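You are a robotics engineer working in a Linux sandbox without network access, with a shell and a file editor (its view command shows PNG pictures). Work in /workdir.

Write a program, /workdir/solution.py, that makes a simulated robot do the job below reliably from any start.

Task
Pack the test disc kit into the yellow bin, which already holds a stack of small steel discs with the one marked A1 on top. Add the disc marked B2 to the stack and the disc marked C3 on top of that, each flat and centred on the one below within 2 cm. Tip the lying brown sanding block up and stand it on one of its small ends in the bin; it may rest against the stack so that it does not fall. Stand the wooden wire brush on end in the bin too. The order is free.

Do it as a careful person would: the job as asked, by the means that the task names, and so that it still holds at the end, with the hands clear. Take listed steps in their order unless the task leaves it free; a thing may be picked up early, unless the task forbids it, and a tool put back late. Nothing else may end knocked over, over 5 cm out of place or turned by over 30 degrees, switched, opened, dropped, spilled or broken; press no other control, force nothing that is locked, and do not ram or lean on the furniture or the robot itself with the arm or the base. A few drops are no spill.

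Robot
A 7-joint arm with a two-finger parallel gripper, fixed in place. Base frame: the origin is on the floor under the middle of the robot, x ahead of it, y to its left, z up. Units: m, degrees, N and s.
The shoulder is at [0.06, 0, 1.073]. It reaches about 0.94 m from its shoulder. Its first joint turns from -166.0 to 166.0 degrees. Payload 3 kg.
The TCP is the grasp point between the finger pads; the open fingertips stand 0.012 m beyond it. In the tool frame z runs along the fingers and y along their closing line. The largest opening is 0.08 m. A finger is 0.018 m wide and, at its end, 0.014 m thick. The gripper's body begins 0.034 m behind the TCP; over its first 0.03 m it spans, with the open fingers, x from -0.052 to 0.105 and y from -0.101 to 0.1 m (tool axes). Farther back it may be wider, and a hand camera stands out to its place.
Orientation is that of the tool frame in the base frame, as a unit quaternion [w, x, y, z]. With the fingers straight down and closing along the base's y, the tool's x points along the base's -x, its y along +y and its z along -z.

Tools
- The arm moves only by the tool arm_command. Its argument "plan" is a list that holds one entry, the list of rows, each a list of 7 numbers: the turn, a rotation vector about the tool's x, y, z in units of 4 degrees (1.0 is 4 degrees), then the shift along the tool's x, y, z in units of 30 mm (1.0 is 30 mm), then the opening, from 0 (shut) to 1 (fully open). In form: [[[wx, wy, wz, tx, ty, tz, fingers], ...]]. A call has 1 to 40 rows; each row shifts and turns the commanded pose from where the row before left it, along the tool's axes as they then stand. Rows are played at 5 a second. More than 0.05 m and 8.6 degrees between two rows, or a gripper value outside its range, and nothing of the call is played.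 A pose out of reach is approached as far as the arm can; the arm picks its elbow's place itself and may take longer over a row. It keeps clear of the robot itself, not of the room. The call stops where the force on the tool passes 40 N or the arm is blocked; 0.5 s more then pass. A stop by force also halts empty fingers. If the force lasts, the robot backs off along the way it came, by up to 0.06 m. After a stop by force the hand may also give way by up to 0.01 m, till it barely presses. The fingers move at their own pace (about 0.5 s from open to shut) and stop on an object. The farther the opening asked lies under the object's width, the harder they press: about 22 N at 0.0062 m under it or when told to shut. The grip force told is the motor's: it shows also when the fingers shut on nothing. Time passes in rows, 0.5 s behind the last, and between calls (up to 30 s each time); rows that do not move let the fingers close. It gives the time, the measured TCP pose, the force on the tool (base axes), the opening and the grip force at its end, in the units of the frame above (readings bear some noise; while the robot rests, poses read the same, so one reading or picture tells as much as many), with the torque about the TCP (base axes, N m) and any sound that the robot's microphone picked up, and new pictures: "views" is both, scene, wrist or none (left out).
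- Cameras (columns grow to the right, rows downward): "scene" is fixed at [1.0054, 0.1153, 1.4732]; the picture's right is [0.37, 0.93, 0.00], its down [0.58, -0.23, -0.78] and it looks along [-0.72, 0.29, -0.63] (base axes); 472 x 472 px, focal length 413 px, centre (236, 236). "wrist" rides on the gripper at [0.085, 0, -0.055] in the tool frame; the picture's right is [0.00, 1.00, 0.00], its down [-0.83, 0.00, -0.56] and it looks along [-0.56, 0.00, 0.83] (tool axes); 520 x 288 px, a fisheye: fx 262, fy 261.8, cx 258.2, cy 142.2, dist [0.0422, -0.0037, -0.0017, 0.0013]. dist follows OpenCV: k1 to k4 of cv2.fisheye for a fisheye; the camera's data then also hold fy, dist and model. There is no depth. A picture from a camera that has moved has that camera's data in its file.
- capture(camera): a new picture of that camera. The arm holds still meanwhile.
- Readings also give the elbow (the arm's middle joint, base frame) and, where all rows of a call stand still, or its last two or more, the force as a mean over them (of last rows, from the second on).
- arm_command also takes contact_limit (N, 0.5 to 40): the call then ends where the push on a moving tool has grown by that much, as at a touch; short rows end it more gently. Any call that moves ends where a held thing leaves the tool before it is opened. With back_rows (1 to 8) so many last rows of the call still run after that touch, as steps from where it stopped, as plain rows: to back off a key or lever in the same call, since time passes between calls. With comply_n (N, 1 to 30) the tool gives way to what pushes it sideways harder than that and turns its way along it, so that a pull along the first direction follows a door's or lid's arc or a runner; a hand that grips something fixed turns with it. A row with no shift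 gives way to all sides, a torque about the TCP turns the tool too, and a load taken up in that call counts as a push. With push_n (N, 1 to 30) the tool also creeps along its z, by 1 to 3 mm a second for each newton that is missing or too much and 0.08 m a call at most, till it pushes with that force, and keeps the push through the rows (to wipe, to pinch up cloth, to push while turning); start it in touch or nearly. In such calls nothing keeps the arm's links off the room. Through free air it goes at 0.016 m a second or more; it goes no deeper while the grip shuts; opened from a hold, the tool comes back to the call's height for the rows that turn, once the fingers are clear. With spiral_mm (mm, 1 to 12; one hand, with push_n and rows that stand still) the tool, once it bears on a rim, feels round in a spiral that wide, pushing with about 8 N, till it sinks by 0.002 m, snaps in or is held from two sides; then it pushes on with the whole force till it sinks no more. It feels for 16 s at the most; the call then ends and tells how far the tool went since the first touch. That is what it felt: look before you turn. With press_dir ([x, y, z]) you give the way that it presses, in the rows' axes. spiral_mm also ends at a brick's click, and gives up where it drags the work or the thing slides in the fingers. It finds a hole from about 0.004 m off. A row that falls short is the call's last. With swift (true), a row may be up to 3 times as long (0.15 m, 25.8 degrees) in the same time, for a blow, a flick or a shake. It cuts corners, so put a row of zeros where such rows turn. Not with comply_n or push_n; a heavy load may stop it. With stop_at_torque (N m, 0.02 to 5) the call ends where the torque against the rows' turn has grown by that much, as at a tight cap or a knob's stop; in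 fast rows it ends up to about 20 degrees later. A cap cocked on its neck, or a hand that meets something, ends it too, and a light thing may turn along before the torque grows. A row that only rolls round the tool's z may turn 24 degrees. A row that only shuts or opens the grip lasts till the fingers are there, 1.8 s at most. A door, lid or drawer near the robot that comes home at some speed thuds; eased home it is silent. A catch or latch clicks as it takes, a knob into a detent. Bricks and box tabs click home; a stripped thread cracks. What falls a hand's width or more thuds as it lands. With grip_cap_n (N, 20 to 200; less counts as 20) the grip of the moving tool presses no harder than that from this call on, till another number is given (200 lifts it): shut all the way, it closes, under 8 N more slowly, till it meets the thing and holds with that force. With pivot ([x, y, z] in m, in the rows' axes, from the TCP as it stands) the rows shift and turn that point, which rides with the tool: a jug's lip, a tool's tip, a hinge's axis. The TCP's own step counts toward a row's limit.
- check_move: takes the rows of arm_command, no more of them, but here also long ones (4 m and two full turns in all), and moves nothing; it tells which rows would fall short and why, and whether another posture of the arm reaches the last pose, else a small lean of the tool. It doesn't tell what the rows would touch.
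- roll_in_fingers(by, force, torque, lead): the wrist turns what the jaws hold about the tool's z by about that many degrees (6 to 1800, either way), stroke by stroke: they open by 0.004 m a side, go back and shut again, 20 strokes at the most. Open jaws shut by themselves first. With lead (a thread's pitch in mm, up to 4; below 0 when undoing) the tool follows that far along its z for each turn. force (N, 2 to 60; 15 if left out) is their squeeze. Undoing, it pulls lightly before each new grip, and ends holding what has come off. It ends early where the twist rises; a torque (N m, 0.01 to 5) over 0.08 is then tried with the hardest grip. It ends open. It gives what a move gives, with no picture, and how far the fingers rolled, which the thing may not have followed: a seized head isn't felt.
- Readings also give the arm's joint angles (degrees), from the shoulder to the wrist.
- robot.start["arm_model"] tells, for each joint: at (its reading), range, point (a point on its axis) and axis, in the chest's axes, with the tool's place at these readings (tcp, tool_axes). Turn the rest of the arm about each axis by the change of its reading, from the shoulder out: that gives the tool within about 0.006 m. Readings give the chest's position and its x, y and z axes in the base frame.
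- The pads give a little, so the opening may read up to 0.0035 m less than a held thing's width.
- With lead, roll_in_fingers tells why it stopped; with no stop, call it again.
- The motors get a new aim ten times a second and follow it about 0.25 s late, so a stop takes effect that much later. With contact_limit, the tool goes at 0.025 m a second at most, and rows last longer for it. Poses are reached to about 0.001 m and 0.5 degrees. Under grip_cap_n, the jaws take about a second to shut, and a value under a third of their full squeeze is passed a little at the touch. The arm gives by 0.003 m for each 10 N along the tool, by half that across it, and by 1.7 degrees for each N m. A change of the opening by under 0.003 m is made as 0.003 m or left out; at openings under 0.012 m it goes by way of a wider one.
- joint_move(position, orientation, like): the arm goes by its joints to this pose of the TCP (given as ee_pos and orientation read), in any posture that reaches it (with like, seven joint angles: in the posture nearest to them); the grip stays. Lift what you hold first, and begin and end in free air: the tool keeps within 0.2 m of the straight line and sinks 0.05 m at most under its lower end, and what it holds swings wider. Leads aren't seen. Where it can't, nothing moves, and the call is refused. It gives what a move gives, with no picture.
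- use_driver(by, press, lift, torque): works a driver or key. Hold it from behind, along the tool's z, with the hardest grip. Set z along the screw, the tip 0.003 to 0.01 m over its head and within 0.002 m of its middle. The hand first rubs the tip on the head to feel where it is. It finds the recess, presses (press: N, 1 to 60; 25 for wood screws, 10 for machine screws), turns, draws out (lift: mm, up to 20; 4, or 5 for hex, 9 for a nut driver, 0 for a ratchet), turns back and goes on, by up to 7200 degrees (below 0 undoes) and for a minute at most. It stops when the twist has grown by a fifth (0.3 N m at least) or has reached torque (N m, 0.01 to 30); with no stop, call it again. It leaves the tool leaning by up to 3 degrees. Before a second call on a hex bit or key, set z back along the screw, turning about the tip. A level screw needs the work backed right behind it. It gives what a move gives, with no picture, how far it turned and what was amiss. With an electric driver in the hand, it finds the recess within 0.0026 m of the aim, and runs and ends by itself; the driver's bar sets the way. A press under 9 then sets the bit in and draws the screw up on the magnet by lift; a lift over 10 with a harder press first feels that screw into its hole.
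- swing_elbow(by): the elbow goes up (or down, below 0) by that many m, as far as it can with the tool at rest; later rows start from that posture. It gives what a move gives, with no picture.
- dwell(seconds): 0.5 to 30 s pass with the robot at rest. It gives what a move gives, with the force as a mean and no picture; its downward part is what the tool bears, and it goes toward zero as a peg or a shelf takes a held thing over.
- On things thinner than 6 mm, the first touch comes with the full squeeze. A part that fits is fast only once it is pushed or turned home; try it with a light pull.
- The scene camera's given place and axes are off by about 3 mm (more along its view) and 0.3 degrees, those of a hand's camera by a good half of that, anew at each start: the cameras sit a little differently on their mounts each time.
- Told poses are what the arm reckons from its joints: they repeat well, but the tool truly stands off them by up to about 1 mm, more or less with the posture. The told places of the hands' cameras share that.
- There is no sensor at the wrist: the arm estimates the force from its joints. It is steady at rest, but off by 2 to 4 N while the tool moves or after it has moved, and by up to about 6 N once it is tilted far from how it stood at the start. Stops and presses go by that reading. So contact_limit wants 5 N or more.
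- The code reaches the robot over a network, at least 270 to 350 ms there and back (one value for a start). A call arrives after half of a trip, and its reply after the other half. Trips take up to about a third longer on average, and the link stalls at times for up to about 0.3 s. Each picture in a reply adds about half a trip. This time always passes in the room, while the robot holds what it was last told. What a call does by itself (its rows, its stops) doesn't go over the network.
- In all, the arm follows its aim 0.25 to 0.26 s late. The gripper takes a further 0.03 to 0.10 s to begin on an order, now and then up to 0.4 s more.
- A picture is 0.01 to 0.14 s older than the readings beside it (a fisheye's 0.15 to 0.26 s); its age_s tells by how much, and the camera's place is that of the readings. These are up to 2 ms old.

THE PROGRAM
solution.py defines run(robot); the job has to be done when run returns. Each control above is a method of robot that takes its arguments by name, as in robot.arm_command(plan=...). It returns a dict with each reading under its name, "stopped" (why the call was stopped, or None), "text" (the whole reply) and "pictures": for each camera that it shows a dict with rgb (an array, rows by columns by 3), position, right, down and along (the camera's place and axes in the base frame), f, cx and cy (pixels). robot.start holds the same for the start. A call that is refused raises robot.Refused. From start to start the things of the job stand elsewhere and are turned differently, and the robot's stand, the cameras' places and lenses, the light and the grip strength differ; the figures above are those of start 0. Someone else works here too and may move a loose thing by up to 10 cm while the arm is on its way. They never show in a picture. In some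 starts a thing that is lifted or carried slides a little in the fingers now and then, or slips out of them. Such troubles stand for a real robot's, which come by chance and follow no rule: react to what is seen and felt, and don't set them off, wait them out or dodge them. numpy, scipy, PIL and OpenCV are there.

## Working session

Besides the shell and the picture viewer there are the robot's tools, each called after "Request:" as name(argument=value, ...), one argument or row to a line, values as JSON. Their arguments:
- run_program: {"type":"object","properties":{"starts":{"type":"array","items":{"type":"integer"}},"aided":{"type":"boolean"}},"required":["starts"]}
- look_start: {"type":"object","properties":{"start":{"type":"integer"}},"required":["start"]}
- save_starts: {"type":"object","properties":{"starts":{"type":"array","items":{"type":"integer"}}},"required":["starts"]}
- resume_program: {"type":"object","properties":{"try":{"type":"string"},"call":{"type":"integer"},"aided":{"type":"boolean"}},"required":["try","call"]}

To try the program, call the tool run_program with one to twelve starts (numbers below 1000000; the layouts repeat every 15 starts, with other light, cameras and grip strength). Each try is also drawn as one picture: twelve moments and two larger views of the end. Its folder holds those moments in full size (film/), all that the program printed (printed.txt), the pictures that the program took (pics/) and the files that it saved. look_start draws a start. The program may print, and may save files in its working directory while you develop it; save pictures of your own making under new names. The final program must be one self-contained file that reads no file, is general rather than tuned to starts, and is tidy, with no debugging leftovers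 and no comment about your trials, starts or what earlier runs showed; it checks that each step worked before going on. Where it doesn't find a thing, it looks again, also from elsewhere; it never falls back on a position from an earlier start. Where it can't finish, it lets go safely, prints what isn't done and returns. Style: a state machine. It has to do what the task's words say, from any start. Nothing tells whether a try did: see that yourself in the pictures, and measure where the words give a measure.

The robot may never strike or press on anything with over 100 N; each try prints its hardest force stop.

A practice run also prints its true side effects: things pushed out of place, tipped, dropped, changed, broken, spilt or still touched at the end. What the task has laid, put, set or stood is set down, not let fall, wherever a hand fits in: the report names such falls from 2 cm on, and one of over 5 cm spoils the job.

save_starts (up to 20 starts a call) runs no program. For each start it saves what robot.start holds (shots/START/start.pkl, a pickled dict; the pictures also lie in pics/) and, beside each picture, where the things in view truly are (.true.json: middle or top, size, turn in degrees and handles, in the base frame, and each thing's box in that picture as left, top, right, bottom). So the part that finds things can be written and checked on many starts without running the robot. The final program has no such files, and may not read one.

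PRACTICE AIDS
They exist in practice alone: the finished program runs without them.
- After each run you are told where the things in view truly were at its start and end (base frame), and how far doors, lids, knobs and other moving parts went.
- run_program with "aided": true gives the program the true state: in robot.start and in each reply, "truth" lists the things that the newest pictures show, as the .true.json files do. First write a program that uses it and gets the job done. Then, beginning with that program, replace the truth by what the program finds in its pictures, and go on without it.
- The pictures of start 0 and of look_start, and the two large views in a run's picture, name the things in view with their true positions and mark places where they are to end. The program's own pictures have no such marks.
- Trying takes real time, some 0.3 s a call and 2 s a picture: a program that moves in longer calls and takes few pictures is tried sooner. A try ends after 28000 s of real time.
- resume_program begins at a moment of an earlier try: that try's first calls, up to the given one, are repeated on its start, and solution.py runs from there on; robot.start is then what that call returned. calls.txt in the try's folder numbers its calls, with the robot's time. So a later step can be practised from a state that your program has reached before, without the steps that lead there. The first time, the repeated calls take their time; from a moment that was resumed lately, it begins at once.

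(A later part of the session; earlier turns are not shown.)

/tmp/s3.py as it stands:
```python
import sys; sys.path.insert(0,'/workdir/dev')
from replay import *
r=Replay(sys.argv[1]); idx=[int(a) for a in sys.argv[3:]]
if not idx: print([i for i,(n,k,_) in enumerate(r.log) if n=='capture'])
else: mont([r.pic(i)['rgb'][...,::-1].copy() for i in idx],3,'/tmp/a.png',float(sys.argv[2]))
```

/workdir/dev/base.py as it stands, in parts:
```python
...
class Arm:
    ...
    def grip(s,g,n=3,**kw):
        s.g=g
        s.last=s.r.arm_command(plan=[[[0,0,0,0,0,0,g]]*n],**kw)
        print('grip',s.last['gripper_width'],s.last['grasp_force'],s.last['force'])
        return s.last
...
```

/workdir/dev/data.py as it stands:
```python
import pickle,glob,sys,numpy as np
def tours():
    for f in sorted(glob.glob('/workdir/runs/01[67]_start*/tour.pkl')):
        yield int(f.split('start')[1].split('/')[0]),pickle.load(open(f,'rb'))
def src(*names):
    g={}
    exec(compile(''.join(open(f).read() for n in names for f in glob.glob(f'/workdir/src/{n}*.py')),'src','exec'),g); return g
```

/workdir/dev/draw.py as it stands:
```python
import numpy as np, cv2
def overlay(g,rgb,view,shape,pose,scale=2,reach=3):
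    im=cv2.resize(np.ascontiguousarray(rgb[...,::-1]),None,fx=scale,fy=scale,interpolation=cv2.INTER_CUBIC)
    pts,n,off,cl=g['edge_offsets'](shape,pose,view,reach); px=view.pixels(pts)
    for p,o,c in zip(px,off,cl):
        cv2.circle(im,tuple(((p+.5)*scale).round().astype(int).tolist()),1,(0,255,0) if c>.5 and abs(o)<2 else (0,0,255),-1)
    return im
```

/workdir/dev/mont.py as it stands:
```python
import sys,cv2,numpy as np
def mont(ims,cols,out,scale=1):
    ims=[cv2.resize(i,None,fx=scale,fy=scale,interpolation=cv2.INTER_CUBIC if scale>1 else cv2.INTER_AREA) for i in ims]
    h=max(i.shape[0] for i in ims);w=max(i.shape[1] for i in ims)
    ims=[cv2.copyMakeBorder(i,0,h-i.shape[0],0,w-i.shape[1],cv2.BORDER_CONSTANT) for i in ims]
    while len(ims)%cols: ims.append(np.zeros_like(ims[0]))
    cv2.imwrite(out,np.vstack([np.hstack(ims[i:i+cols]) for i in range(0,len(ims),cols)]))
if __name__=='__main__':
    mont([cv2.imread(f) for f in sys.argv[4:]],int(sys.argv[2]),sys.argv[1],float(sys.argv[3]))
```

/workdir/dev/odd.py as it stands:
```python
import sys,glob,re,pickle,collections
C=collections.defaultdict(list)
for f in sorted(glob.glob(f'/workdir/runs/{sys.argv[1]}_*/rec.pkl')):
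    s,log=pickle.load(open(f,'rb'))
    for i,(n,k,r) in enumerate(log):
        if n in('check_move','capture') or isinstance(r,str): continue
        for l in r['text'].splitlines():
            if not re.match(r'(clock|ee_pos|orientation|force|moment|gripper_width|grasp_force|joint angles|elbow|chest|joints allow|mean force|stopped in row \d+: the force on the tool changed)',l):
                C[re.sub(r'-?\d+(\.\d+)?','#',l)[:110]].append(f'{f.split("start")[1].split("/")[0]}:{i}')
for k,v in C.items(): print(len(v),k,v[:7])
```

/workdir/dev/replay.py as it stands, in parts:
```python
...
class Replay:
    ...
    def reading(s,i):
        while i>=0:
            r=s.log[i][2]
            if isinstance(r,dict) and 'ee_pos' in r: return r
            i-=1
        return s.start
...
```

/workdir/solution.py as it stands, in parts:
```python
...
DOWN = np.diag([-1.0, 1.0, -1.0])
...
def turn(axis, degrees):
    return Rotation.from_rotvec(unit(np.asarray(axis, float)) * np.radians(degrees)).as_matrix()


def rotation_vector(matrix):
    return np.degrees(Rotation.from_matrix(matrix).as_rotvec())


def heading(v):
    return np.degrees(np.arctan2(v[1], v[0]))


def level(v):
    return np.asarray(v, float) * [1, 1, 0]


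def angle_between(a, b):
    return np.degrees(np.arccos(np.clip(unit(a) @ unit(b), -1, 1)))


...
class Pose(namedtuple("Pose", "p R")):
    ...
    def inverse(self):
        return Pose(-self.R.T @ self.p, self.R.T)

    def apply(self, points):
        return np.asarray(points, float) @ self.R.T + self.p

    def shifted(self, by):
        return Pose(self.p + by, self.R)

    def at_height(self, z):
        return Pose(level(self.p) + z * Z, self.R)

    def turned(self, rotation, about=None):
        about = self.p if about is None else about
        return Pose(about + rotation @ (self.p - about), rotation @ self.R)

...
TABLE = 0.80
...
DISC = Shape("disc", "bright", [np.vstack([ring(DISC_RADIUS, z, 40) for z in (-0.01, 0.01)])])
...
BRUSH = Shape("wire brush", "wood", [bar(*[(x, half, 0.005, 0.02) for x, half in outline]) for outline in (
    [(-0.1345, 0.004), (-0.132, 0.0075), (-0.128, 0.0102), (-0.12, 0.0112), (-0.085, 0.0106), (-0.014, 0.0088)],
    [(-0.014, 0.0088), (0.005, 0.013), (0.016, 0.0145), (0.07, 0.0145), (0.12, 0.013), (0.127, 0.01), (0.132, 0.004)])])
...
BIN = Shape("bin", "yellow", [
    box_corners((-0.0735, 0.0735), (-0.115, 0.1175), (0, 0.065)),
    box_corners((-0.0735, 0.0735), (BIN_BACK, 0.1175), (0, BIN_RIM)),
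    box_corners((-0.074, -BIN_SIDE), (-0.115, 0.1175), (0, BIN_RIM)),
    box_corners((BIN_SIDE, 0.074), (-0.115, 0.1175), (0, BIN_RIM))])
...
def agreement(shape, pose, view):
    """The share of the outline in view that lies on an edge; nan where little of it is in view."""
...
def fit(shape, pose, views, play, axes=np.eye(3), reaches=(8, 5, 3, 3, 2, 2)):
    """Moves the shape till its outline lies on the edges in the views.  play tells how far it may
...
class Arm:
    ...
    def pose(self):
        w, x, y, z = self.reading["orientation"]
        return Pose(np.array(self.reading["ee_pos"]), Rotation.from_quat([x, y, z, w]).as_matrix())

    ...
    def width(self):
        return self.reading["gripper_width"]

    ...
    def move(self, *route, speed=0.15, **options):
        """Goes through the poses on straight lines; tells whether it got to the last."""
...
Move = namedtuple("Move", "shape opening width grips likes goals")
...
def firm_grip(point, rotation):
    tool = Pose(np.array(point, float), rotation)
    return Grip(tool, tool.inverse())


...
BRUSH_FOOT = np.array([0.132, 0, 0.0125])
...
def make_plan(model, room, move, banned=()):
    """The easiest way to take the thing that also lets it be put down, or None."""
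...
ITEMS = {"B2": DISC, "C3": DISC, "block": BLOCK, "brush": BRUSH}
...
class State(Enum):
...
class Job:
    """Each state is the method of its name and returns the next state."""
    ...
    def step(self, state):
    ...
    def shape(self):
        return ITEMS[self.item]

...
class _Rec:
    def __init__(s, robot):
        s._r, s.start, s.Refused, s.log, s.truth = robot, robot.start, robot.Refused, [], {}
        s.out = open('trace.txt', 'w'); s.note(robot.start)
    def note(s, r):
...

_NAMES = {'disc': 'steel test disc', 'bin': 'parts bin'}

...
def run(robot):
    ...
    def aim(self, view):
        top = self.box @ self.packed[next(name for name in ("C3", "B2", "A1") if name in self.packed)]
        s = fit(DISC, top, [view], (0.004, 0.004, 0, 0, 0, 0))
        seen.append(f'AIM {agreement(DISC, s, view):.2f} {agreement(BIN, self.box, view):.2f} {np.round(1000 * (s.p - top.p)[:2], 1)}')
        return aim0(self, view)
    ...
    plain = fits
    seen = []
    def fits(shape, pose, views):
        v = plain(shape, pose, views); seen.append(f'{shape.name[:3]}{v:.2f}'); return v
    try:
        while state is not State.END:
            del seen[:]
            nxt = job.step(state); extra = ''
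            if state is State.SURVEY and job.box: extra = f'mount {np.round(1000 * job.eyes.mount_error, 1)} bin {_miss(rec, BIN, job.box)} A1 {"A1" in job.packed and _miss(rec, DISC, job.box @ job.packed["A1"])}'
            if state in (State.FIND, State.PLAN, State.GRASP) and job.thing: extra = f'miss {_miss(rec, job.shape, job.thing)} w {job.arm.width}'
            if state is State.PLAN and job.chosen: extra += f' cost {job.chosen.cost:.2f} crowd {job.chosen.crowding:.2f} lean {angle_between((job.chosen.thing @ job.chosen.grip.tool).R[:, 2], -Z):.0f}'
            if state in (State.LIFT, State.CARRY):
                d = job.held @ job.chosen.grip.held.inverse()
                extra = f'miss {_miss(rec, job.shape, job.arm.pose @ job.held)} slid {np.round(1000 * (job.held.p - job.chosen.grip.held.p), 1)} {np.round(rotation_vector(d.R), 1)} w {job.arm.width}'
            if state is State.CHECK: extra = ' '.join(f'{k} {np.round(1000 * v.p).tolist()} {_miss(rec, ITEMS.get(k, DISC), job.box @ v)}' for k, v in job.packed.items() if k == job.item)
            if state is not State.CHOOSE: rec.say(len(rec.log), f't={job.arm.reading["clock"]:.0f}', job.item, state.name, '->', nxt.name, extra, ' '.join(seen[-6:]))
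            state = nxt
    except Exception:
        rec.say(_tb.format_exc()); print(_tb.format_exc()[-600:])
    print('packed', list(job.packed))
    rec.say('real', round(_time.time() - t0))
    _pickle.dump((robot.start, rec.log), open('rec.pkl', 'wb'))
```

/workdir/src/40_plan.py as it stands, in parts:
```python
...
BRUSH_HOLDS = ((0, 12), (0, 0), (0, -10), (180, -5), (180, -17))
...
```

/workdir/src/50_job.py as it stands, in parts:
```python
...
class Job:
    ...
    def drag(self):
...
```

```bash
cd /workdir; cat > dev/harness.py <<'E'


# ================= dev harness (never in the final file) =================
import pickle as _pickle, time as _time, traceback as _tb


class _Rec:
    def __init__(s, robot):
        s._r, s.start, s.Refused, s.log, s.truth = robot, robot.start, robot.Refused, [], {}
        s.out = open('trace.txt', 'w'); s.note(robot.start)
    def note(s, r):
        if r.get('truth'): s.truth = r['truth']
    def say(s, *a):
        print(*a, file=s.out, flush=True)
    def __getattr__(s, name):
        def call(**k):
            try: r = getattr(s._r, name)(**k)
            except s.Refused as e:
                s.log.append((name, k, str(e))); s.say('   ', len(s.log), name, 'REFUSED', str(e)[:150]); raise
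            s.log.append((name, k, r)); s.note(r)
            if r.get('stopped'): s.say('   ', len(s.log), name, 'STOP', r['stopped'][:60], r.get('ee_pos'), r.get('force'), r.get('gripper_width'))
            if 'heard' in r.get('text', ''): s.say('   ', len(s.log), 'SOUND')
            return r
        return call


_NAMES = {'disc': 'steel test disc', 'bin': 'parts bin'}


def _miss(rec, shape, pose):
    if not rec.truth: return ''
    c = [o for o in rec.truth if o['name'] == _NAMES.get(shape.name, shape.name)]
    p = pose.p + (0.062 * Z if shape is BIN else 0)
    if not c: return ''
    o = min(c, key=lambda o: np.linalg.norm(o['centre'] - p))
    return f"{np.round(1000 * (p - o['centre']), 1).tolist()} tilt {o['tilt']}"


def _layout(robot):
    """index of the layout, from the start's truth (aided experiments only)"""
    B = [(.11, .67), (.31, .47), (.25, .55), (.26, .47), (.23, .45), (.18, .51), (.18, .53), (.16, .53), (.24, .59), (.49, .36), (.07, .67), (.22, .40), (.24, .52), (.26, .49), (.29, .44)]
    yaw = [179, 60, -125, 55, 45, -48, -158, 142, -105, -40, 45, 10, -138, 69, -176]
    b = [o for o in robot.start.get('truth') or [] if o['name'] == 'parts bin']
    return int(np.argmin([np.linalg.norm(np.subtract(p, b[0]['centre'][:2])) + abs(y - b[0]['yaw']) / 300 for p, y in zip(B, yaw)])) if b else None


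def experiment(job, layout, rec): pass


def run(robot):
    rec = _Rec(robot); job = Job(rec); state = State.FIND_BIN; t0 = _time.time()
    global fits
    aim0 = Job.aim
    def aim(self, view):
        top = self.box @ self.packed[next(name for name in ("C3", "B2", "A1") if name in self.packed)]
        s = fit(DISC, top, [view], (0.004, 0.004, 0, 0, 0, 0))
        seen.append(f'AIM {agreement(DISC, s, view):.2f} {agreement(BIN, self.box, view):.2f} {np.round(1000 * (s.p - top.p)[:2], 1)}')
        return aim0(self, view)
    Job.aim = aim
    plain = fits
    seen = []
    def fits(shape, pose, views):
        v = plain(shape, pose, views); seen.append(f'{shape.name[:3]}{v:.2f}'); return v
    go0 = job.let_go
    def let_go():
        b = job.box.inverse() @ job.arm.pose @ job.held
        if job.shape is BRUSH: seen.append(f'foot {np.round(1000 * b.apply(BRUSH_FOOT), 1)} back {np.degrees(np.arcsin(-b.R[1, 0])):.1f}')
        go0()
    job.let_go = let_go
    experiment(job, _layout(robot), rec)
    try:
        while state is not State.END:
            del seen[:]
            nxt = job.step(state); extra = ''
            if state is State.SURVEY and job.box: extra = f'mount {np.round(1000 * job.eyes.mount_error, 1)} bin {_miss(rec, BIN, job.box)} A1 {"A1" in job.packed and _miss(rec, DISC, job.box @ job.packed["A1"])}'
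            if state in (State.FIND, State.PLAN, State.GRASP) and job.thing: extra = f'miss {_miss(rec, job.shape, job.thing)} w {job.arm.width}'
            if state is State.PLAN and job.chosen: extra += f' cost {job.chosen.cost:.2f} crowd {job.chosen.crowding:.2f} lean {angle_between((job.chosen.thing @ job.chosen.grip.tool).R[:, 2], -Z):.0f} held {np.round(job.chosen.grip.held.R[[0, 1], [0, 1]], 2)}'
            if state in (State.LIFT, State.CARRY):
                d = job.held @ job.chosen.grip.held.inverse()
                extra = f'miss {_miss(rec, job.shape, job.arm.pose @ job.held)} slid {np.round(1000 * (job.held.p - job.chosen.grip.held.p), 1)} {np.round(rotation_vector(d.R), 1)} w {job.arm.width}'
            if state is State.CHECK: extra = ' '.join(f'{k} {np.round(1000 * v.p).tolist()} {_miss(rec, ITEMS.get(k, DISC), job.box @ v)}' + (f' foot {np.round(1000 * v.apply(BRUSH_FOOT), 1)} back {np.degrees(np.arcsin(-v.R[1, 0])):.1f}' if k == 'brush' else '') for k, v in job.packed.items() if k == job.item)
            if state is not State.CHOOSE: rec.say(len(rec.log), f't={job.arm.reading["clock"]:.0f}', job.item, state.name, '->', nxt.name, extra, ' '.join(seen[-5:]))
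            state = nxt
    except Exception:
        rec.say(_tb.format_exc()); print(_tb.format_exc()[-600:])
    print('packed', list(job.packed))
    rec.say('real', round(_time.time() - t0))
    _pickle.dump((robot.start, rec.log), open('rec.pkl', 'wb'))
E
cat > dev/x1.py <<'E'


def experiment(job, layout, rec):
    """brush only: forced flipped grip; forced drags; forced put back"""
    global BRUSH_HOLDS, drag_move
    for k in ('B2', 'C3', 'block'): job.setbacks[k] = 99
    if layout in (2, 3, 6, 13): BRUSH_HOLDS = BRUSH_HOLDS[3:]
    if layout in (4, 9):
        plan0, todo = job.plan, {4: [(0, .07, 0), (0, -.07, 0), (.06, 0, 30)], 9: [(0, -.08, 0), (-.05, .05, -30)]}[layout]
        def plan():
            nxt = plan0()
            if not todo or nxt is not State.GRASP: return nxt
            dx, dy, yaw = todo.pop(0); t = job.thing
            if (t.R @ [0, 1, 0]) @ level(t.p) > 0: dy = -dy
            tips = Pose(t.apply(0.06 * X), turn(Z, heading(t.R[:, 0])) @ DOWN).at_height(TABLE + 0.052)
            grips = [firm_grip(*t.inverse() @ tips.turned(turn(Z, y))) for y in (-90, 90)]
            job.move = Move(BRUSH, 0.055, 0, grips, [t], [(0, t.turned(turn(Z, yaw), tips.p).shifted(t.R @ [dx, dy, 0]))])
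            job.chosen = make_plan(job.arm.model, job.room, job.move)
            rec.say('DRAG TO', job.move.goals[0][1].p, heading(job.move.goals[0][1].R[:, 0]))
            return State.DRAG if job.chosen else State.CHOOSE
        job.plan = plan
    if layout in (11, 6):
        down0, n = job.set_down, [0]
        def set_down():
            n[0] += 1
            return State.PUT_BACK if n[0] == 1 else down0()
        job.set_down = set_down
E
cat > build.sh <<'E'
#!/bin/sh
cd /workdir
cat src/*.py > solution.py
[ "$1" = dev ] && cat dev/harness.py $2 >> solution.py
python3 -m py_compile solution.py && wc -l solution.py
E
./build.sh dev dev/x1.py
```

```text
1495 solution.py
```

Request:
run_program(
  starts=[2,3,4,6,9,11,13],
  aided=true,
)

```text
start 2: the program ran to its end; ended at 123 s after 58 calls; force stops 0; side effects: none; picture: runs/023_start2/film.png
truly, at the start (base frame, m): steel test disc middle [0.6, 0.241, 0.81], turned -169.0 degrees; steel test disc middle [0.305, 0.508, 0.874], turned 145.0 degrees; steel test disc middle [0.45, 0.627, 0.81], turned 29.0 degrees; sanding block middle [0.406, 0.27, 0.815], turned 16.0 degrees; parts bin middle [0.248, 0.548, 0.862], turned -125.0 degrees; wire brush middle [0.58, 0.473, 0.82], turned -134.0 degrees; steel test disc middle [0.305, 0.508, 0.854], turned 145.0 degrees; steel test disc middle [0.305, 0.508, 0.834], turned 145.0 degrees; steel test disc middle [0.305, 0.508, 0.814], turned 145.0 degrees
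truly, at the end (base frame, m): steel test disc middle [0.6, 0.241, 0.81], turned -169.0 degrees; steel test disc middle [0.305, 0.508, 0.874], turned 145.0 degrees; steel test disc middle [0.45, 0.627, 0.81], turned 29.0 degrees; sanding block middle [0.406, 0.27, 0.815], turned 16.0 degrees; parts bin middle [0.248, 0.548, 0.862], turned -125.0 degrees; wire brush middle [0.36, 0.533, 0.936], turned 147.0 degrees; steel test disc middle [0.305, 0.508, 0.854], turned 145.0 degrees; steel test disc middle [0.305, 0.508, 0.834], turned 145.0 degrees; steel test disc middle [0.305, 0.508, 0.814], turned 145.0 degrees; kitchen scale tare button middle [0.324, 0.671, 0.819], slid to -0.0 (shut 0.0, open 0.002)
truly, parts that move: kitchen scale tare button slides from 0 (shut) to 2 (open) mm: -0 at the start, -0 to -0 on the way, -0 at the end
brush: drawn into the open
packed ['A1', 'brush']

start 3: the program ran to its end; ended at 92 s after 40 calls; force stops 0; side effects: none; picture: runs/023_start3/film.png
truly, at the start (base frame, m): steel test disc middle [0.561, 0.408, 0.81], turned -159.0 degrees; steel test disc middle [0.207, 0.51, 0.874], turned -35.0 degrees; steel test disc middle [0.388, 0.578, 0.81], turned -82.0 degrees; sanding block middle [0.527, 0.166, 0.815], turned -8.0 degrees; parts bin middle [0.264, 0.47, 0.862], turned 55.0 degrees; wire brush middle [0.555, 0.527, 0.82], turned -42.0 degrees
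truly, at the end (base frame, m): steel test disc middle [0.561, 0.408, 0.81], turned -159.0 degrees; steel test disc middle [0.207, 0.51, 0.874], turned -35.0 degrees; steel test disc middle [0.388, 0.578, 0.81], turned -82.0 degrees; sanding block middle [0.527, 0.166, 0.815], turned -8.0 degrees; parts bin middle [0.264, 0.47, 0.862], turned 55.0 degrees; wire brush middle [0.212, 0.567, 0.937], turned -35.0 degrees; steel test disc middle [0.207, 0.51, 0.854], turned -35.0 degrees; steel test disc middle [0.207, 0.51, 0.834], turned -35.0 degrees; steel test disc middle [0.207, 0.51, 0.814], turned -35.0 degrees; kitchen scale tare button middle [0.254, 0.671, 0.819], slid to -0.0 (shut 0.0, open 0.002); lid middle [0.551, 0.75, 0.904], turned -57.0 degrees; lid middle [0.636, 0.665, 0.904], turned -37.0 degrees; kitchen scale middle [0.275, 0.771, 0.809], turned -45.0 degrees
truly, parts that move: kitchen scale tare button slides from 0 (shut) to 2 (open) mm: -0 at the start, -0 to -0 on the way, -0 at the end
packed ['A1', 'brush']

start 4: the program ran to its end; ended at 192 s after 94 calls; force stops 0; side effects: none; picture: runs/023_start4/film.png
truly, at the start (base frame, m): steel test disc middle [0.424, 0.241, 0.81], turned 3.0 degrees; steel test disc middle [0.184, 0.495, 0.874], turned -45.0 degrees; steel test disc middle [0.323, 0.549, 0.81], turned 83.0 degrees; sanding block middle [0.604, 0.157, 0.815], turned 5.0 degrees; parts bin middle [0.233, 0.445, 0.862], turned 45.0 degrees; wire brush middle [0.555, 0.527, 0.82], turned -42.0 degrees
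truly, at the end (base frame, m): steel test disc middle [0.424, 0.241, 0.81], turned 3.0 degrees; steel test disc middle [0.184, 0.495, 0.874], turned -45.0 degrees; steel test disc middle [0.323, 0.549, 0.81], turned 83.0 degrees; sanding block middle [0.604, 0.157, 0.815], turned 5.0 degrees; parts bin middle [0.233, 0.445, 0.862], turned 45.0 degrees; wire brush middle [0.2, 0.554, 0.937], turned -49.0 degrees; steel test disc middle [0.184, 0.495, 0.854], turned -45.0 degrees; steel test disc middle [0.184, 0.495, 0.834], turned -45.0 degrees; steel test disc middle [0.184, 0.495, 0.814], turned -45.0 degrees; kitchen scale tare button middle [0.254, 0.671, 0.819], slid to -0.0 (shut 0.0, open 0.002); kitchen scale middle [0.276, 0.771, 0.809], turned -45.0 degrees
truly, parts that move: kitchen scale tare button slides from 0 (shut) to 2 (open) mm: -0 at the start, -0 to -0 on the way, -0 at the end; mould cleaner bottle trigger turns from 0 (shut) to 20 (open) degrees: -0 at the start, -0 to -0 on the way, -0 at the end
brush: drawn into the open
brush: drawn into the open
brush: drawn into the open
packed ['A1', 'brush']

start 6: the program ran to its end; ended at 253 s after 135 calls; force stops 0; side effects: none; picture: runs/023_start6/film.png
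truly, at the start (base frame, m): steel test disc middle [0.485, 0.475, 0.81], turned 143.0 degrees; steel test disc middle [0.209, 0.467, 0.874], turned 112.0 degrees; steel test disc middle [0.361, 0.602, 0.81], turned 18.0 degrees; sanding block middle [0.406, 0.331, 0.815], turned -20.0 degrees; parts bin middle [0.182, 0.532, 0.862], turned -158.0 degrees; wire brush middle [0.617, 0.405, 0.82], turned 47.0 degrees
truly, at the end (base frame, m): steel test disc middle [0.485, 0.475, 0.81], turned 143.0 degrees; steel test disc middle [0.209, 0.467, 0.874], turned 112.0 degrees; steel test disc middle [0.361, 0.602, 0.81], turned 18.0 degrees; sanding block middle [0.406, 0.331, 0.815], turned -20.0 degrees; parts bin middle [0.182, 0.532, 0.862], turned -158.0 degrees; wire brush middle [0.553, 0.456, 0.82], turned 37.0 degrees; guide pin middle [0.778, 0.421, 0.849], turned -45.0 degrees; sponge middle [0.728, 0.559, 0.816]; spare mould block middle [0.785, 0.318, 0.825], turned -45.0 degrees; lid middle [0.672, 0.7, 0.904], turned -37.0 degrees; kitchen scale tare button middle [0.289, 0.706, 0.819], slid to -0.0 (shut 0.0, open 0.002)
truly, parts that move: kitchen scale tare button slides from 0 (shut) to 2 (open) mm: -0 at the start, -0 to -0 on the way, -0 at the end; mould cleaner bottle trigger turns from 0 (shut) to 20 (open) degrees: -0 at the start, -0 to -0 on the way, -0 at the end
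brush: could not get at it, or it has moved
brush: not between the fingers
brush: not between the fingers
brush: not between the fingers
brush: not between the fingers
brush: not between the fingers
brush: not between the fingers
brush: not between the fingers
packed ['A1']

start 9: the program ran to its end; ended at 173 s after 88 calls; force stops 0; side effects: none; picture: runs/023_start9/film.png
truly, at the start (base frame, m): steel test disc middle [0.571, -0.021, 0.81], turned -84.0 degrees; steel test disc middle [0.538, 0.409, 0.874], turned -130.0 degrees; steel test disc middle [0.709, 0.176, 0.81], turned 92.0 degrees; sanding block middle [0.483, -0.14, 0.815], turned 89.0 degrees; parts bin middle [0.493, 0.356, 0.862], turned -40.0 degrees; wire brush middle [0.758, -0.062, 0.82], turned -79.0 degrees
truly, at the end (base frame, m): steel test disc middle [0.571, -0.021, 0.81], turned -84.0 degrees; steel test disc middle [0.538, 0.409, 0.874], turned -130.0 degrees; steel test disc middle [0.709, 0.176, 0.81], turned 92.0 degrees; sanding block middle [0.483, -0.14, 0.815], turned 89.0 degrees; parts bin middle [0.493, 0.356, 0.862], turned -40.0 degrees; wire brush middle [0.383, 0.304, 0.936], turned 50.0 degrees; steel test disc middle [0.538, 0.409, 0.854], turned -130.0 degrees; steel test disc middle [0.538, 0.409, 0.834], turned -130.0 degrees; steel test disc middle [0.538, 0.409, 0.814], turned -130.0 degrees; kitchen scale tare button middle [0.704, 0.295, 0.819], slid to -0.0 (shut 0.0, open 0.002); kitchen scale middle [0.79, 0.35, 0.809], turned -90.0 degrees
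truly, parts that move: kitchen scale tare button slides from 0 (shut) to 2 (open) mm: -0 at the start, -0 to -0 on the way, -0 at the end; mould cleaner bottle trigger turns from 0 (shut) to 20 (open) degrees: -0 at the start, -0 to -0 on the way, -0 at the end
brush: drawn into the open
brush: did not land where it should
brush: could not be carried there
brush: could not be carried there
brush: could not be carried there
brush: could not be carried there
brush: could not be carried there
brush: could not be carried there
brush: cannot be put down as it is held
packed ['A1']

start 11: the program ran to its end; ended at 201 s after 90 calls; force stops 0; side effects: none; picture: runs/023_start11/film.png
truly, at the start (base frame, m): steel test disc middle [0.504, 0.408, 0.81], turned 24.0 degrees; steel test disc middle [0.204, 0.465, 0.874], turned -80.0 degrees; steel test disc middle [0.408, 0.671, 0.81], turned -154.0 degrees; sanding block middle [0.566, 0.255, 0.815], turned -35.0 degrees; parts bin middle [0.216, 0.396, 0.862], turned 10.0 degrees; wire brush middle [0.543, 0.538, 0.82], turned -40.0 degrees; steel test disc middle [0.204, 0.465, 0.854], turned -80.0 degrees; steel test disc middle [0.204, 0.465, 0.834], turned -80.0 degrees; steel test disc middle [0.204, 0.465, 0.814], turned -80.0 degrees
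truly, at the end (base frame, m): steel test disc middle [0.504, 0.408, 0.81], turned 24.0 degrees; steel test disc middle [0.204, 0.465, 0.874], turned -80.0 degrees; steel test disc middle [0.408, 0.671, 0.81], turned -154.0 degrees; sanding block middle [0.566, 0.255, 0.815], turned -35.0 degrees; parts bin middle [0.216, 0.396, 0.862], turned 10.0 degrees; wire brush middle [0.25, 0.504, 0.937], turned -84.0 degrees; steel test disc middle [0.204, 0.465, 0.854], turned -80.0 degrees; steel test disc middle [0.204, 0.465, 0.834], turned -80.0 degrees; steel test disc middle [0.204, 0.465, 0.814], turned -80.0 degrees; kitchen scale tare button middle [0.254, 0.671, 0.819], slid to -0.0 (shut 0.0, open 0.002)
truly, parts that move: kitchen scale tare button slides from 0 (shut) to 2 (open) mm: -0 at the start, -0 to -0 on the way, -0 at the end
brush: could not get at it, or it has moved
brush: has shifted in the fingers
packed ['A1', 'brush']

start 13: the program ran to its end; ended at 93 s after 40 calls; force stops 0; side effects: none; picture: runs/023_start13/film.png
truly, at the start (base frame, m): steel test disc middle [0.614, 0.43, 0.81], turned -111.0 degrees; steel test disc middle [0.198, 0.511, 0.874], turned -21.0 degrees; steel test disc middle [0.42, 0.684, 0.81], turned 121.0 degrees; sanding block middle [0.44, 0.342, 0.815], turned -95.0 degrees; parts bin middle [0.264, 0.486, 0.862], turned 69.0 degrees; wire brush middle [0.626, 0.598, 0.82], turned -42.0 degrees; steel test disc middle [0.198, 0.511, 0.854], turned -21.0 degrees; steel test disc middle [0.198, 0.511, 0.834], turned -21.0 degrees; steel test disc middle [0.198, 0.511, 0.814], turned -21.0 degrees
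truly, at the end (base frame, m): steel test disc middle [0.614, 0.43, 0.81], turned -111.0 degrees; steel test disc middle [0.198, 0.511, 0.874], turned -21.0 degrees; steel test disc middle [0.42, 0.684, 0.81], turned 121.0 degrees; sanding block middle [0.44, 0.342, 0.815], turned -95.0 degrees; parts bin middle [0.264, 0.486, 0.862], turned 69.0 degrees; wire brush middle [0.188, 0.57, 0.937], turned -22.0 degrees; steel test disc middle [0.198, 0.511, 0.854], turned -21.0 degrees; steel test disc middle [0.198, 0.511, 0.834], turned -21.0 degrees; steel test disc middle [0.198, 0.511, 0.814], turned -21.0 degrees; kitchen scale tare button middle [0.324, 0.742, 0.819], slid to -0.0 (shut 0.0, open 0.002)
truly, parts that move: kitchen scale tare button slides from 0 (shut) to 2 (open) mm: -0 at the start, -0 to -0 on the way, -0 at the end
packed ['A1', 'brush']
```

```bash
cd /workdir
for s in 2 4 6 9 11; do echo == $s; grep -v -E "FIND_BIN|SURVEY|FIND ->" runs/023_start$s/trace.txt | cut -c1-210 | head -32; done; python dev/odd.py 023
```

```text
== 2
17 t=31 brush PLAN -> DRAG miss [0.9, 1.1, 0.0] tilt 0 w 0.0801 cost 1.40 crowd 0.01 lean 0 held [-0.  0.] 
28 t=58 brush DRAG -> CHOOSE  wir1.00 wir1.00
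35 t=66 brush PLAN -> GRASP miss [1.6, 1.1, 0.0] tilt 0 w 0.0801 cost 0.78 crowd 0.03 lean 0 held [-0.09 -1.  ] 
42 t=87 brush GRASP -> LIFT miss [2.4, 1.3, 0.0] tilt 0 w 0.0226 wir1.00 wir0.99
44 t=94 brush LIFT -> CARRY miss [4.7, 2.5, 2.4] tilt 62 slid [-12.9  -0.4  -1.1] [ 0.7 -3.3  0.1] w 0.0228 wir1.00
47 t=100 brush CARRY -> SET_DOWN miss [-1.6, 0.9, 4.4] tilt 89 slid [-11.1  -1.7  -0.9] [ 1.  -2.5 -1.1] w 0.0228 wir1.00 AIM 1.00 0.68 [-0.7  0.1]
    50 arm_command STOP stopped in row 6: the force on the tool changed by as much a [0.3852, 0.5154, 1.0476] [1.4, -0.4, 0.0] 0.0228
52 t=115 brush SET_DOWN -> CHECK  foot [-51.7  85.7   8.9] back 9.6
58 t=122 brush CHECK -> CHOOSE brush [-53.0, 100.0, 137.0] [-0.1, 2.1, 1.3] tilt 102 foot [-50.5  83.1   5.8] back 12.6 wir0.88 wir0.60 wir0.87 wir0.88 wir0.88
58 t=122 brush FINISH -> END  
real 353
== 4
DRAG TO [0.50729657 0.47561825 0.82      ] -41.85001560832496
17 t=32 brush PLAN -> DRAG miss [-1.0, 0.8, 0.0] tilt 0 w 0.08 cost 0.20 crowd 0.01 lean 0 held [-0.  0.] 
28 t=56 brush DRAG -> CHOOSE  wir1.00 wir0.99
DRAG TO [0.55464367 0.52961151 0.82      ] -41.59668403483639
35 t=65 brush PLAN -> DRAG miss [-0.8, 1.3, 0.0] tilt 0 w 0.08 cost 0.23 crowd 0.01 lean 0 held [-0.  0.] 
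    42 arm_command STOP stopped in row 7: the force on the tool changed by as much a [0.5524, 0.4363, 0.8484] [-0.3, -0.8, 3.8] 0.055
46 t=89 brush DRAG -> CHOOSE  wir1.00 wir1.00
DRAG TO [0.58454823 0.45901685 0.82      ] -11.165156682288059
53 t=99 brush PLAN -> DRAG miss [-0.9, 1.4, 0.0] tilt 0 w 0.08 cost 1.84 crowd 0.01 lean 0 held [-0.  0.] 
64 t=124 brush DRAG -> CHOOSE  wir1.00 wir1.00
71 t=133 brush PLAN -> GRASP miss [-0.6, 0.6, 0.0] tilt 0 w 0.08 cost 0.60 crowd 0.03 lean 0 held [0. 1.] 
78 t=156 brush GRASP -> LIFT miss [0.5, 1.2, 0.0] tilt 0 w 0.0226 wir1.00 wir0.94
80 t=163 brush LIFT -> CARRY miss [-4.2, 2.8, 3.0] tilt 56 slid [ 1.8 -0.6  0.5] [ 0.5 -1.5  0.5] w 0.0227 wir0.81
83 t=170 brush CARRY -> SET_DOWN miss [0.6, -1.5, 2.7] tilt 88 slid [ 1.2 -1.1  2.4] [ 0.4 -1.7  0.9] w 0.0227 wir0.88 AIM 1.00 0.99 [ 0.8 -1.1]
    86 arm_command STOP stopped in row 6: the force on the tool changed by as much a [0.1795, 0.5734, 1.0486] [0.8, 0.6, 2.8] 0.0227
88 t=185 brush SET_DOWN -> CHECK  foot [52.6 84.2  8.6] back 9.4
94 t=191 brush CHECK -> CHOOSE brush [54.0, 97.0, 137.0] [2.4, -1.4, 0.2] tilt 100 foot [51.3 83.7  5.3] back 11.2 wir0.84 wir0.85 wir0.83 wir0.84 wir0.86
94 t=191 brush FINISH -> END  
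real 550
== 6
17 t=32 brush PLAN -> GRASP miss [1.2, -0.5, 0.0] tilt 0 w 0.0801 cost 1.47 crowd 0.15 lean 0 held [-0.09 -1.  ] 
21 t=48 brush GRASP -> CHOOSE miss [65.2, -51.5, 0.0] tilt 0 w 0.0501 wir0.00
30 t=60 brush PLAN -> GRASP miss [-0.3, -1.5, 0.0] tilt 0 w 0.0801 cost 1.20 crowd 0.61 lean 0 held [-0.09 -1.  ] 
39 t=80 brush GRASP -> CHOOSE miss [-1.8, -1.4, 0.0] tilt 0 w 0.0501 wir0.84 wir0.77
46 t=88 brush PLAN -> GRASP miss [-0.8, -1.1, 0.0] tilt 0 w 0.0801 cost 1.18 crowd 0.58 lean 0 held [-0.09 -1.  ] 
55 t=109 brush GRASP -> CHOOSE miss [-2.1, -1.7, 0.0] tilt 0 w 0.0501 wir0.84 wir0.78
62 t=118 brush PLAN -> GRASP miss [-0.6, -1.1, 0.0] tilt 0 w 0.0801 cost 1.13 crowd 0.54 lean 0 held [-0.09 -1.  ] 
71 t=138 brush GRASP -> CHOOSE miss [-2.0, -1.6, 0.0] tilt 0 w 0.0501 wir0.84 wir0.77
78 t=146 brush PLAN -> GRASP miss [-0.4, -1.0, 0.0] tilt 0 w 0.0801 cost 1.13 crowd 0.54 lean 0 held [-0.09 -1.  ] 
87 t=166 brush GRASP -> CHOOSE miss [-1.9, -1.4, 0.0] tilt 0 w 0.0501 wir0.84 wir0.77
94 t=175 brush PLAN -> GRASP miss [-0.8, -1.4, 0.0] tilt 0 w 0.0801 cost 1.18 crowd 0.58 lean 0 held [-0.09 -1.  ] 
103 t=195 brush GRASP -> CHOOSE miss [-2.1, -2.0, 0.0] tilt 0 w 0.0501 wir0.83 wir0.78
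110 t=204 brush PLAN -> GRASP miss [-0.5, -1.1, 0.0] tilt 0 w 0.0801 cost 1.18 crowd 0.58 lean 0 held [-0.09 -1.  ] 
119 t=223 brush GRASP -> CHOOSE miss [-2.4, -2.0, 0.0] tilt 0 w 0.0501 wir0.84 wir0.79
126 t=232 brush PLAN -> GRASP miss [-0.8, -1.2, 0.0] tilt 0 w 0.0801 cost 1.13 crowd 0.54 lean 0 held [-0.09 -1.  ] 
135 t=252 brush GRASP -> CHOOSE miss [-1.7, -1.6, 0.0] tilt 0 w 0.0501 wir0.84 wir0.77
135 t=252 brush FINISH -> END  
real 699
== 9
DRAG TO [ 0.83628537 -0.04591805  0.82      ] -78.76419176776717
17 t=30 brush PLAN -> DRAG miss [-0.2, 0.5, 0.0] tilt 0 w 0.0799 cost 2.80 crowd 0.02 lean 0 held [-0.  0.] 
28 t=56 brush DRAG -> CHOOSE  wir1.00 wir1.00
DRAG TO [ 0.81089152 -0.00787747  0.82      ] -108.5803418726554
35 t=66 brush PLAN -> CHOOSE miss [-0.2, 1.0, 0.0] tilt 0 w 0.0799 
41 t=76 brush PLAN -> GRASP miss [-0.2, 0.4, 0.0] tilt 0 w 0.0799 cost 0.78 crowd 0.04 lean 15 held [0. 1.] 
48 t=100 brush GRASP -> LIFT miss [-0.0, -0.9, 0.0] tilt 0 w 0.0236 wir1.00 wir0.93
50 t=107 brush LIFT -> CARRY miss [-1.1, 1.2, 0.3] tilt 39 slid [-36.5   0.4  -0.5] [  0.1 -18.8  -0.2] w 0.0227 wir0.72
53 t=114 brush CARRY -> SET_DOWN miss [-1.3, -2.2, 2.1] tilt 88 slid [-34.7   0.2  -0.3] [ -0.  -19.4  -0.2] w 0.0227 wir0.93 AIM 1.00 1.00 [ 0.1 -0.1]
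57 t=124 brush SET_DOWN -> CARRY  wir0.95
59 t=127 brush CARRY -> CARRY miss [-2.0, -3.1, 5.5] tilt 96 slid [-31.9   0.1  -3.3] [ -0.2 -18.4  -0.1] w 0.0227 wir0.94
61 t=129 brush CARRY -> CARRY miss [-1.0, -1.9, 6.9] tilt 96 slid [-31.5   0.   -4.5] [ -0.2 -18.6   0.1] w 0.0227 wir0.94
63 t=132 brush CARRY -> CARRY miss [-1.3, -2.0, 8.0] tilt 96 slid [-31.1   0.1  -5.6] [ -0.2 -18.7   0.1] w 0.0227 wir0.93
65 t=134 brush CARRY -> CARRY miss [-1.1, -2.6, 7.9] tilt 96 slid [-31.1   0.2  -6.5] [ -0.2 -18.6   0.1] w 0.0227 wir0.94
67 t=137 brush CARRY -> CARRY miss [-1.6, -2.4, 10.1] tilt 95 slid [-30.3   0.3  -7.3] [ -0.2 -18.3   0.2] w 0.0227 wir0.96
69 t=139 brush CARRY -> CARRY miss [-1.9, -2.3, 11.3] tilt 95 slid [-29.2  -0.   -8.2] [ -0.2 -18.    0.4] w 0.0227 wir0.97
69 t=139 brush CARRY -> PUT_BACK miss [-1.9, -2.3, 11.3] tilt 95 slid [-29.2  -0.   -8.2] [ -0.2 -18.    0.4] w 0.0227 
    74 arm_command STOP stopped in row 5: the force on the tool changed by as much a [0.4, 0.324, 1.0481] [-2.2, -1.1, -1.4] 0.0227
    76 arm_command STOP stopped in row 4: the force on the tool changed by as much a [0.3942, 0.3181, 1.0486] [-0.8, 0.2, 1.2] 0.0227
    78 arm_command STOP stopped in row 3: the force on the tool changed by as much a [0.3916, 0.3149, 1.0486] [-1.5, 0.5, -0.1] 0.0227
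    80 arm_command STOP stopped in row 5: the force on the tool changed by as much a [0.3836, 0.3053, 1.0478] [-0.6, -1.6, 2.2] 0.0227
    82 arm_command STOP stopped in row 4: the force on the tool changed by as much a [0.3764, 0.297, 1.0465] [0.3, -1.8, -1.2] 0.0227
84 t=168 brush PUT_BACK -> CHECK  wir0.97 wir0.97 wir0.98 wir0.98 foot [-50.3 -86.   16.3] back -8.8
88 t=173 brush CHECK -> CHOOSE  bin0.91
88 t=173 brush FINISH -> END  
real 572
== 11
17 t=29 brush PLAN -> GRASP miss [-1.2, 1.2, 0.0] tilt 0 w 0.08 cost 0.94 crowd 0.11 lean 0 held [-0.21  1.  ] 
24 t=52 brush GRASP -> LIFT miss [0.9, -0.9, 0.0] tilt 0 w 0.0226 wir1.00 wir0.97
26 t=59 brush LIFT -> CARRY miss [-3.0, 1.9, 2.0] tilt 56 slid [0.1 0.7 0.7] [-0.3 -1.4 -0.6] w 0.0227 wir0.72
29 t=66 brush CARRY -> SET_DOWN miss [1.1, -1.4, 0.7] tilt 87 slid [-0.9 -0.6  3.2] [-0.5 -1.8  0. ] w 0.0227 wir0.89 AIM 1.00 1.00 [-0.7  0.5]
29 t=66 brush SET_DOWN -> PUT_BACK  
    31 joint_move REFUSED it found no way there; nothing moved
    33 arm_command STOP stopped in row 31: the force on the tool changed by as much  [0.6207, 0.4706, 1.046] [-0.9, 1.7, 1.2] 0.0227
40 t=103 brush PUT_BACK -> CHECK  wir0.82 foot [ 312.7  121.2 -193.3] back 11.5
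44 t=108 brush CHECK -> CHOOSE  bin0.94
51 t=117 brush PLAN -> GRASP miss [0.5, 0.6, 0.0] tilt 0 w 0.0796 cost 1.24 crowd 0.06 lean 33 held [-0.21  1.  ] 
55 t=130 brush GRASP -> CHOOSE miss [28.5, -46.4, 0.0] tilt 0 w 0.0496 wir0.71
64 t=143 brush PLAN -> GRASP miss [0.3, 1.0, 0.0] tilt 0 w 0.0796 cost 3.04 crowd 2.09 lean 0 held [-0.21  1.  ] 
71 t=162 brush GRASP -> LIFT miss [0.5, 0.2, 0.0] tilt 0 w 0.0226 wir1.00 wir0.99
73 t=169 brush LIFT -> CARRY miss [5.2, -4.9, 6.5] tilt 57 slid [-8.7  0.8 -0. ] [-0.2 -5.3 -0.7] w 0.0227 wir0.72
76 t=176 brush CARRY -> CARRY miss [1.0, -1.9, 2.9] tilt 94 slid [ 5.2 -0.3  1.9] [-0.4  1.4  0.1] w 0.0227 wir0.93
79 t=179 brush CARRY -> SET_DOWN miss [0.7, -0.7, 2.3] tilt 87 slid [4.  0.2 2.6] [-0.2  1.3 -0.2] w 0.0227 wir0.91 AIM 1.00 1.00 [-0.5  0.4]
    82 arm_command STOP stopped in row 6: the force on the tool changed by as much a [0.2459, 0.5303, 1.0476] [-0.6, -0.4, 1.9] 0.0227
84 t=194 brush SET_DOWN -> CHECK  foot [50.4 84.8  7.3] back 9.7
90 t=200 brush CHECK -> CHOOSE brush [51.0, 99.0, 134.0] [1.2, -1.8, -3.2] tilt 99 foot [49.8 84.6  2. ] back 11.6 wir0.90 wir0.93 wir0.93 wir0.91 wir0.93
90 t=200 brush FINISH -> END  
real 594
11 out of reach, approached as far as the arm can: row # (row #: the arm is stretched; short by # m and # degrees ['9:27', '9:54', '9:55', '9:57', '9:59', '9:61', '9:63']
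```

```bash
cd /workdir; cat > dev/calls.py <<'E'
import sys; sys.path.insert(0,'/workdir/dev')
from replay import *
import re
r=Replay(sys.argv[1])
for i in range(int(sys.argv[2]),int(sys.argv[3])):
    n,k,x=r.log[i]
    if isinstance(x,str): print(i,n,'REFUSED',x); continue
    odd=[l[:230] for l in x['text'].splitlines() if re.match('out of|the forearm|heard|would',l)]
    print(i,n,{a:b for a,b in k.items() if a not in('plan','position','orientation','like')},len(k.get('plan',[[]])[0]),*[x[a] for a in('ee_pos','force','gripper_width','joint angles') if a in x],(x['stopped'] or '')[:30],*odd)
E
python dev/calls.py 023_start6 30 39; python dev/calls.py 023_start9 24 28; python dev/calls.py 023_start9 50 60; python dev/calls.py 023_start9 69 75; python dev/calls.py 023_start11 29 40;  python /tmp/s3.py 023_start6 1.0 29 33 35
```

```text
30 arm_command {} 4 [0.4145, 0.4509, 1.0882] [1.9, 2.4, -1.9] 0.0501 [52.9, -4.7, 3.4, 128.7, -42.2, 40.1, -128.9] 
31 joint_move {} 0 [0.4648, 0.3883, 1.007] [-0.7, 0.6, -0.3] 0.0501 [32.7, 6.3, 11.3, 120.8, -1.7, 52.9, -171.8] 
32 arm_command {'contact_limit': 8} 24 [0.4645, 0.388, 0.8919] [0.0, -0.8, 0.6] 0.0501 [32.6, 17.4, 11.2, 124.9, -5.2, 38.2, -169.4] 
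33 capture {'camera': 'wrist'} 0 
34 arm_command {'contact_limit': 8} 12 [0.4636, 0.3886, 0.8321] [-0.4, -0.6, 1.3] 0.0501 [33.1, 24.8, 10.4, 124.8, -8.2, 31.1, -167.8] 
35 capture {'camera': 'wrist'} 0 
36 arm_command {} 4 [0.463, 0.3881, 0.8921] [-0.1, 0.8, -0.6] 0.0501 [31.2, 17.3, 12.7, 125.2, -5.9, 38.1, -169.4] 
37 check_move {} 1 
38 arm_command {} 4 [0.4638, 0.3891, 1.0076] [-0.6, 1.5, 0.2] 0.0501 [29.4, 6.4, 14.9, 120.5, -2.1, 53.5, -171.9] 
24 arm_command {'push_n': 8} 11 [0.8486, -0.1053, 0.8481] [-2.7, -2.1, 7.3] 0.0549 [-7.3, 65.4, -0.7, 47.6, 0.9, 66.8, -18.8] 
25 arm_command {} 4 [0.8477, -0.1046, 0.9017] [-0.7, 0.0, -1.1] 0.0551 [-7.3, 60.9, -0.7, 47.9, 0.8, 71.0, -18.7] 
26 check_move {} 1 
27 arm_command {} 4 [0.8479, -0.1053, 1.0006] [0.7, 0.4, -0.7] 0.0551 [-7.5, 63.9, -0.6, 28.0, 0.7, 88.0, -18.6]  out of reach, approached as far as the arm can: row 4 (row 4: the arm is stretched; short by 0.008 m and 0.0 degrees)
50 check_move {} 7 
51 arm_command {} 22 [0.5129, 0.4549, 1.1861] [-1.1, -1.1, -2.1] 0.0227 [40.8, 38.0, 9.9, 43.7, -7.0, 117.7, -2.0] 
52 capture {'camera': 'wrist'} 0 
53 arm_command {} 1 [0.5143, 0.4596, 1.1886] [-0.1, -0.6, -2.2] 0.0227 [41.8, 42.5, 9.7, 35.5, -7.2, 121.7, -2.1] 
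54 arm_command {'contact_limit': 6} 33 [0.5319, 0.4797, 1.0572] [-1.5, -2.0, -2.6] 0.0227 [44.1, 60.0, 7.9, 24.2, -8.3, 122.9, -2.6]  out of reach, approached as far as the arm can: row 32 (row 32: the arm is stretched; short by 0.003 m and 1.0 degrees)
55 arm_command {} 11 [0.5316, 0.4795, 1.0612] [-1.2, -1.0, -3.1] 0.0227 [43.9, 58.8, 7.9, 25.9, -8.1, 122.3, -2.5]  out of reach, approached as far as the arm can: row 1 (row 1: the arm is stretched; short by 0.008 m and 0.0 degrees)
56 capture {'camera': 'wrist'} 0 
57 arm_command {} 7 [0.5304, 0.4781, 1.0688] [-1.0, -0.7, -1.6] 0.0227 [44.6, 56.2, 4.8, 29.3, -5.6, 121.2, -3.0]  out of reach, approached as far as the arm can: row 1 (row 1: the arm is stretched; short by 0.018 m and 0.0 degrees)
58 capture {'camera': 'wrist'} 0 
59 arm_command {} 6 [0.5292, 0.4771, 1.072] [-0.8, -1.1, -1.3] 0.0227 [45.5, 55.3, 2.0, 30.4, -3.4, 121.0, -3.6]  out of reach, approached as far as the arm can: row 1 (row 1: the arm is stretched; short by 0.026 m and 0.0 degrees)
69 arm_command {} 5 [0.525, 0.472, 1.0958] [0.2, -1.1, -3.4] 0.0227 [46.6, 54.7, -1.7, 27.8, -0.9, 123.8, -4.5]  out of reach, approached as far as the arm can: row 1 (row 1: the arm is stretched; short by 0.023 m and 0.0 degrees)
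70 arm_command {} 26 [0.5248, 0.4711, 1.0988] [-0.4, -0.4, -2.4] 0.0227 [46.8, 54.1, -2.4, 28.5, -0.3, 123.7, -4.7]  out of reach, approached as far as the arm can: row 1 (row 1: the arm is stretched; short by 0.024 m and 0.0 degrees)
71 capture {'camera': 'wrist'} 0 
72 arm_command {'contact_limit': 8} 40 [0.4075, 0.3327, 1.0555] [0.3, 0.4, -2.5] 0.0227 [46.7, 5.8, -2.0, 111.0, -2.1, 89.6, -4.3] 
73 arm_command {'contact_limit': 8} 32 [0.4, 0.324, 1.0481] [-2.2, -1.1, -1.4] 0.0227 [46.5, 4.3, -1.9, 114.1, -2.2, 88.1, -4.3] stopped in row 5: the force on
74 capture {'camera': 'wrist'} 0 
29 arm_command {} 3 [0.1516, 0.4797, 1.2463] [-1.6, -0.5, -1.6] 0.0227 [80.7, -3.8, 0.5, 95.2, -4.5, 101.2, -18.3] 
30 joint_move REFUSED it found no way there; nothing moved
31 arm_command {} 21 [0.6202, 0.4704, 1.1874] [-1.6, 0.7, 0.3] 0.0227 [47.7, 46.6, -21.4, 32.6, 15.8, 102.1, 76.5] 
32 arm_command {'contact_limit': 6} 36 [0.6207, 0.4706, 1.046] [-0.9, 1.7, 1.2] 0.0227 [56.2, 37.8, -24.0, 70.3, 15.1, 74.5, 73.5] stopped in row 31: the force o
33 capture {'camera': 'wrist'} 0 
34 arm_command {'contact_limit': 8} 40 [0.498, 0.5752, 0.9549] [-0.3, 1.5, 0.4] 0.0227 [67.6, 39.5, -19.9, 80.3, 13.9, 62.9, 86.3] 
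35 arm_command {'contact_limit': 8} 26 [0.4604, 0.6072, 0.8441] [-1.1, 1.6, 0.8] 0.0226 [70.5, 49.2, -18.3, 80.7, 17.3, 53.1, 88.4] 
36 arm_command {} 6 [0.4604, 0.6072, 0.844] [-0.9, 1.8, 1.1] 0.0496 [70.5, 49.2, -18.3, 80.7, 17.2, 53.1, 88.5] 
37 arm_command {} 4 [0.4601, 0.6071, 0.9033] [-0.8, 1.3, -0.1] 0.0496 [71.0, 44.0, -19.2, 80.5, 15.5, 58.4, 89.3] 
38 check_move {} 1 
39 arm_command {} 4 [0.4601, 0.607, 1.0077] [-1.0, 0.8, 0.2] 0.0496 [70.9, 37.6, -20.0, 75.4, 12.8, 69.5, 90.9] 
```

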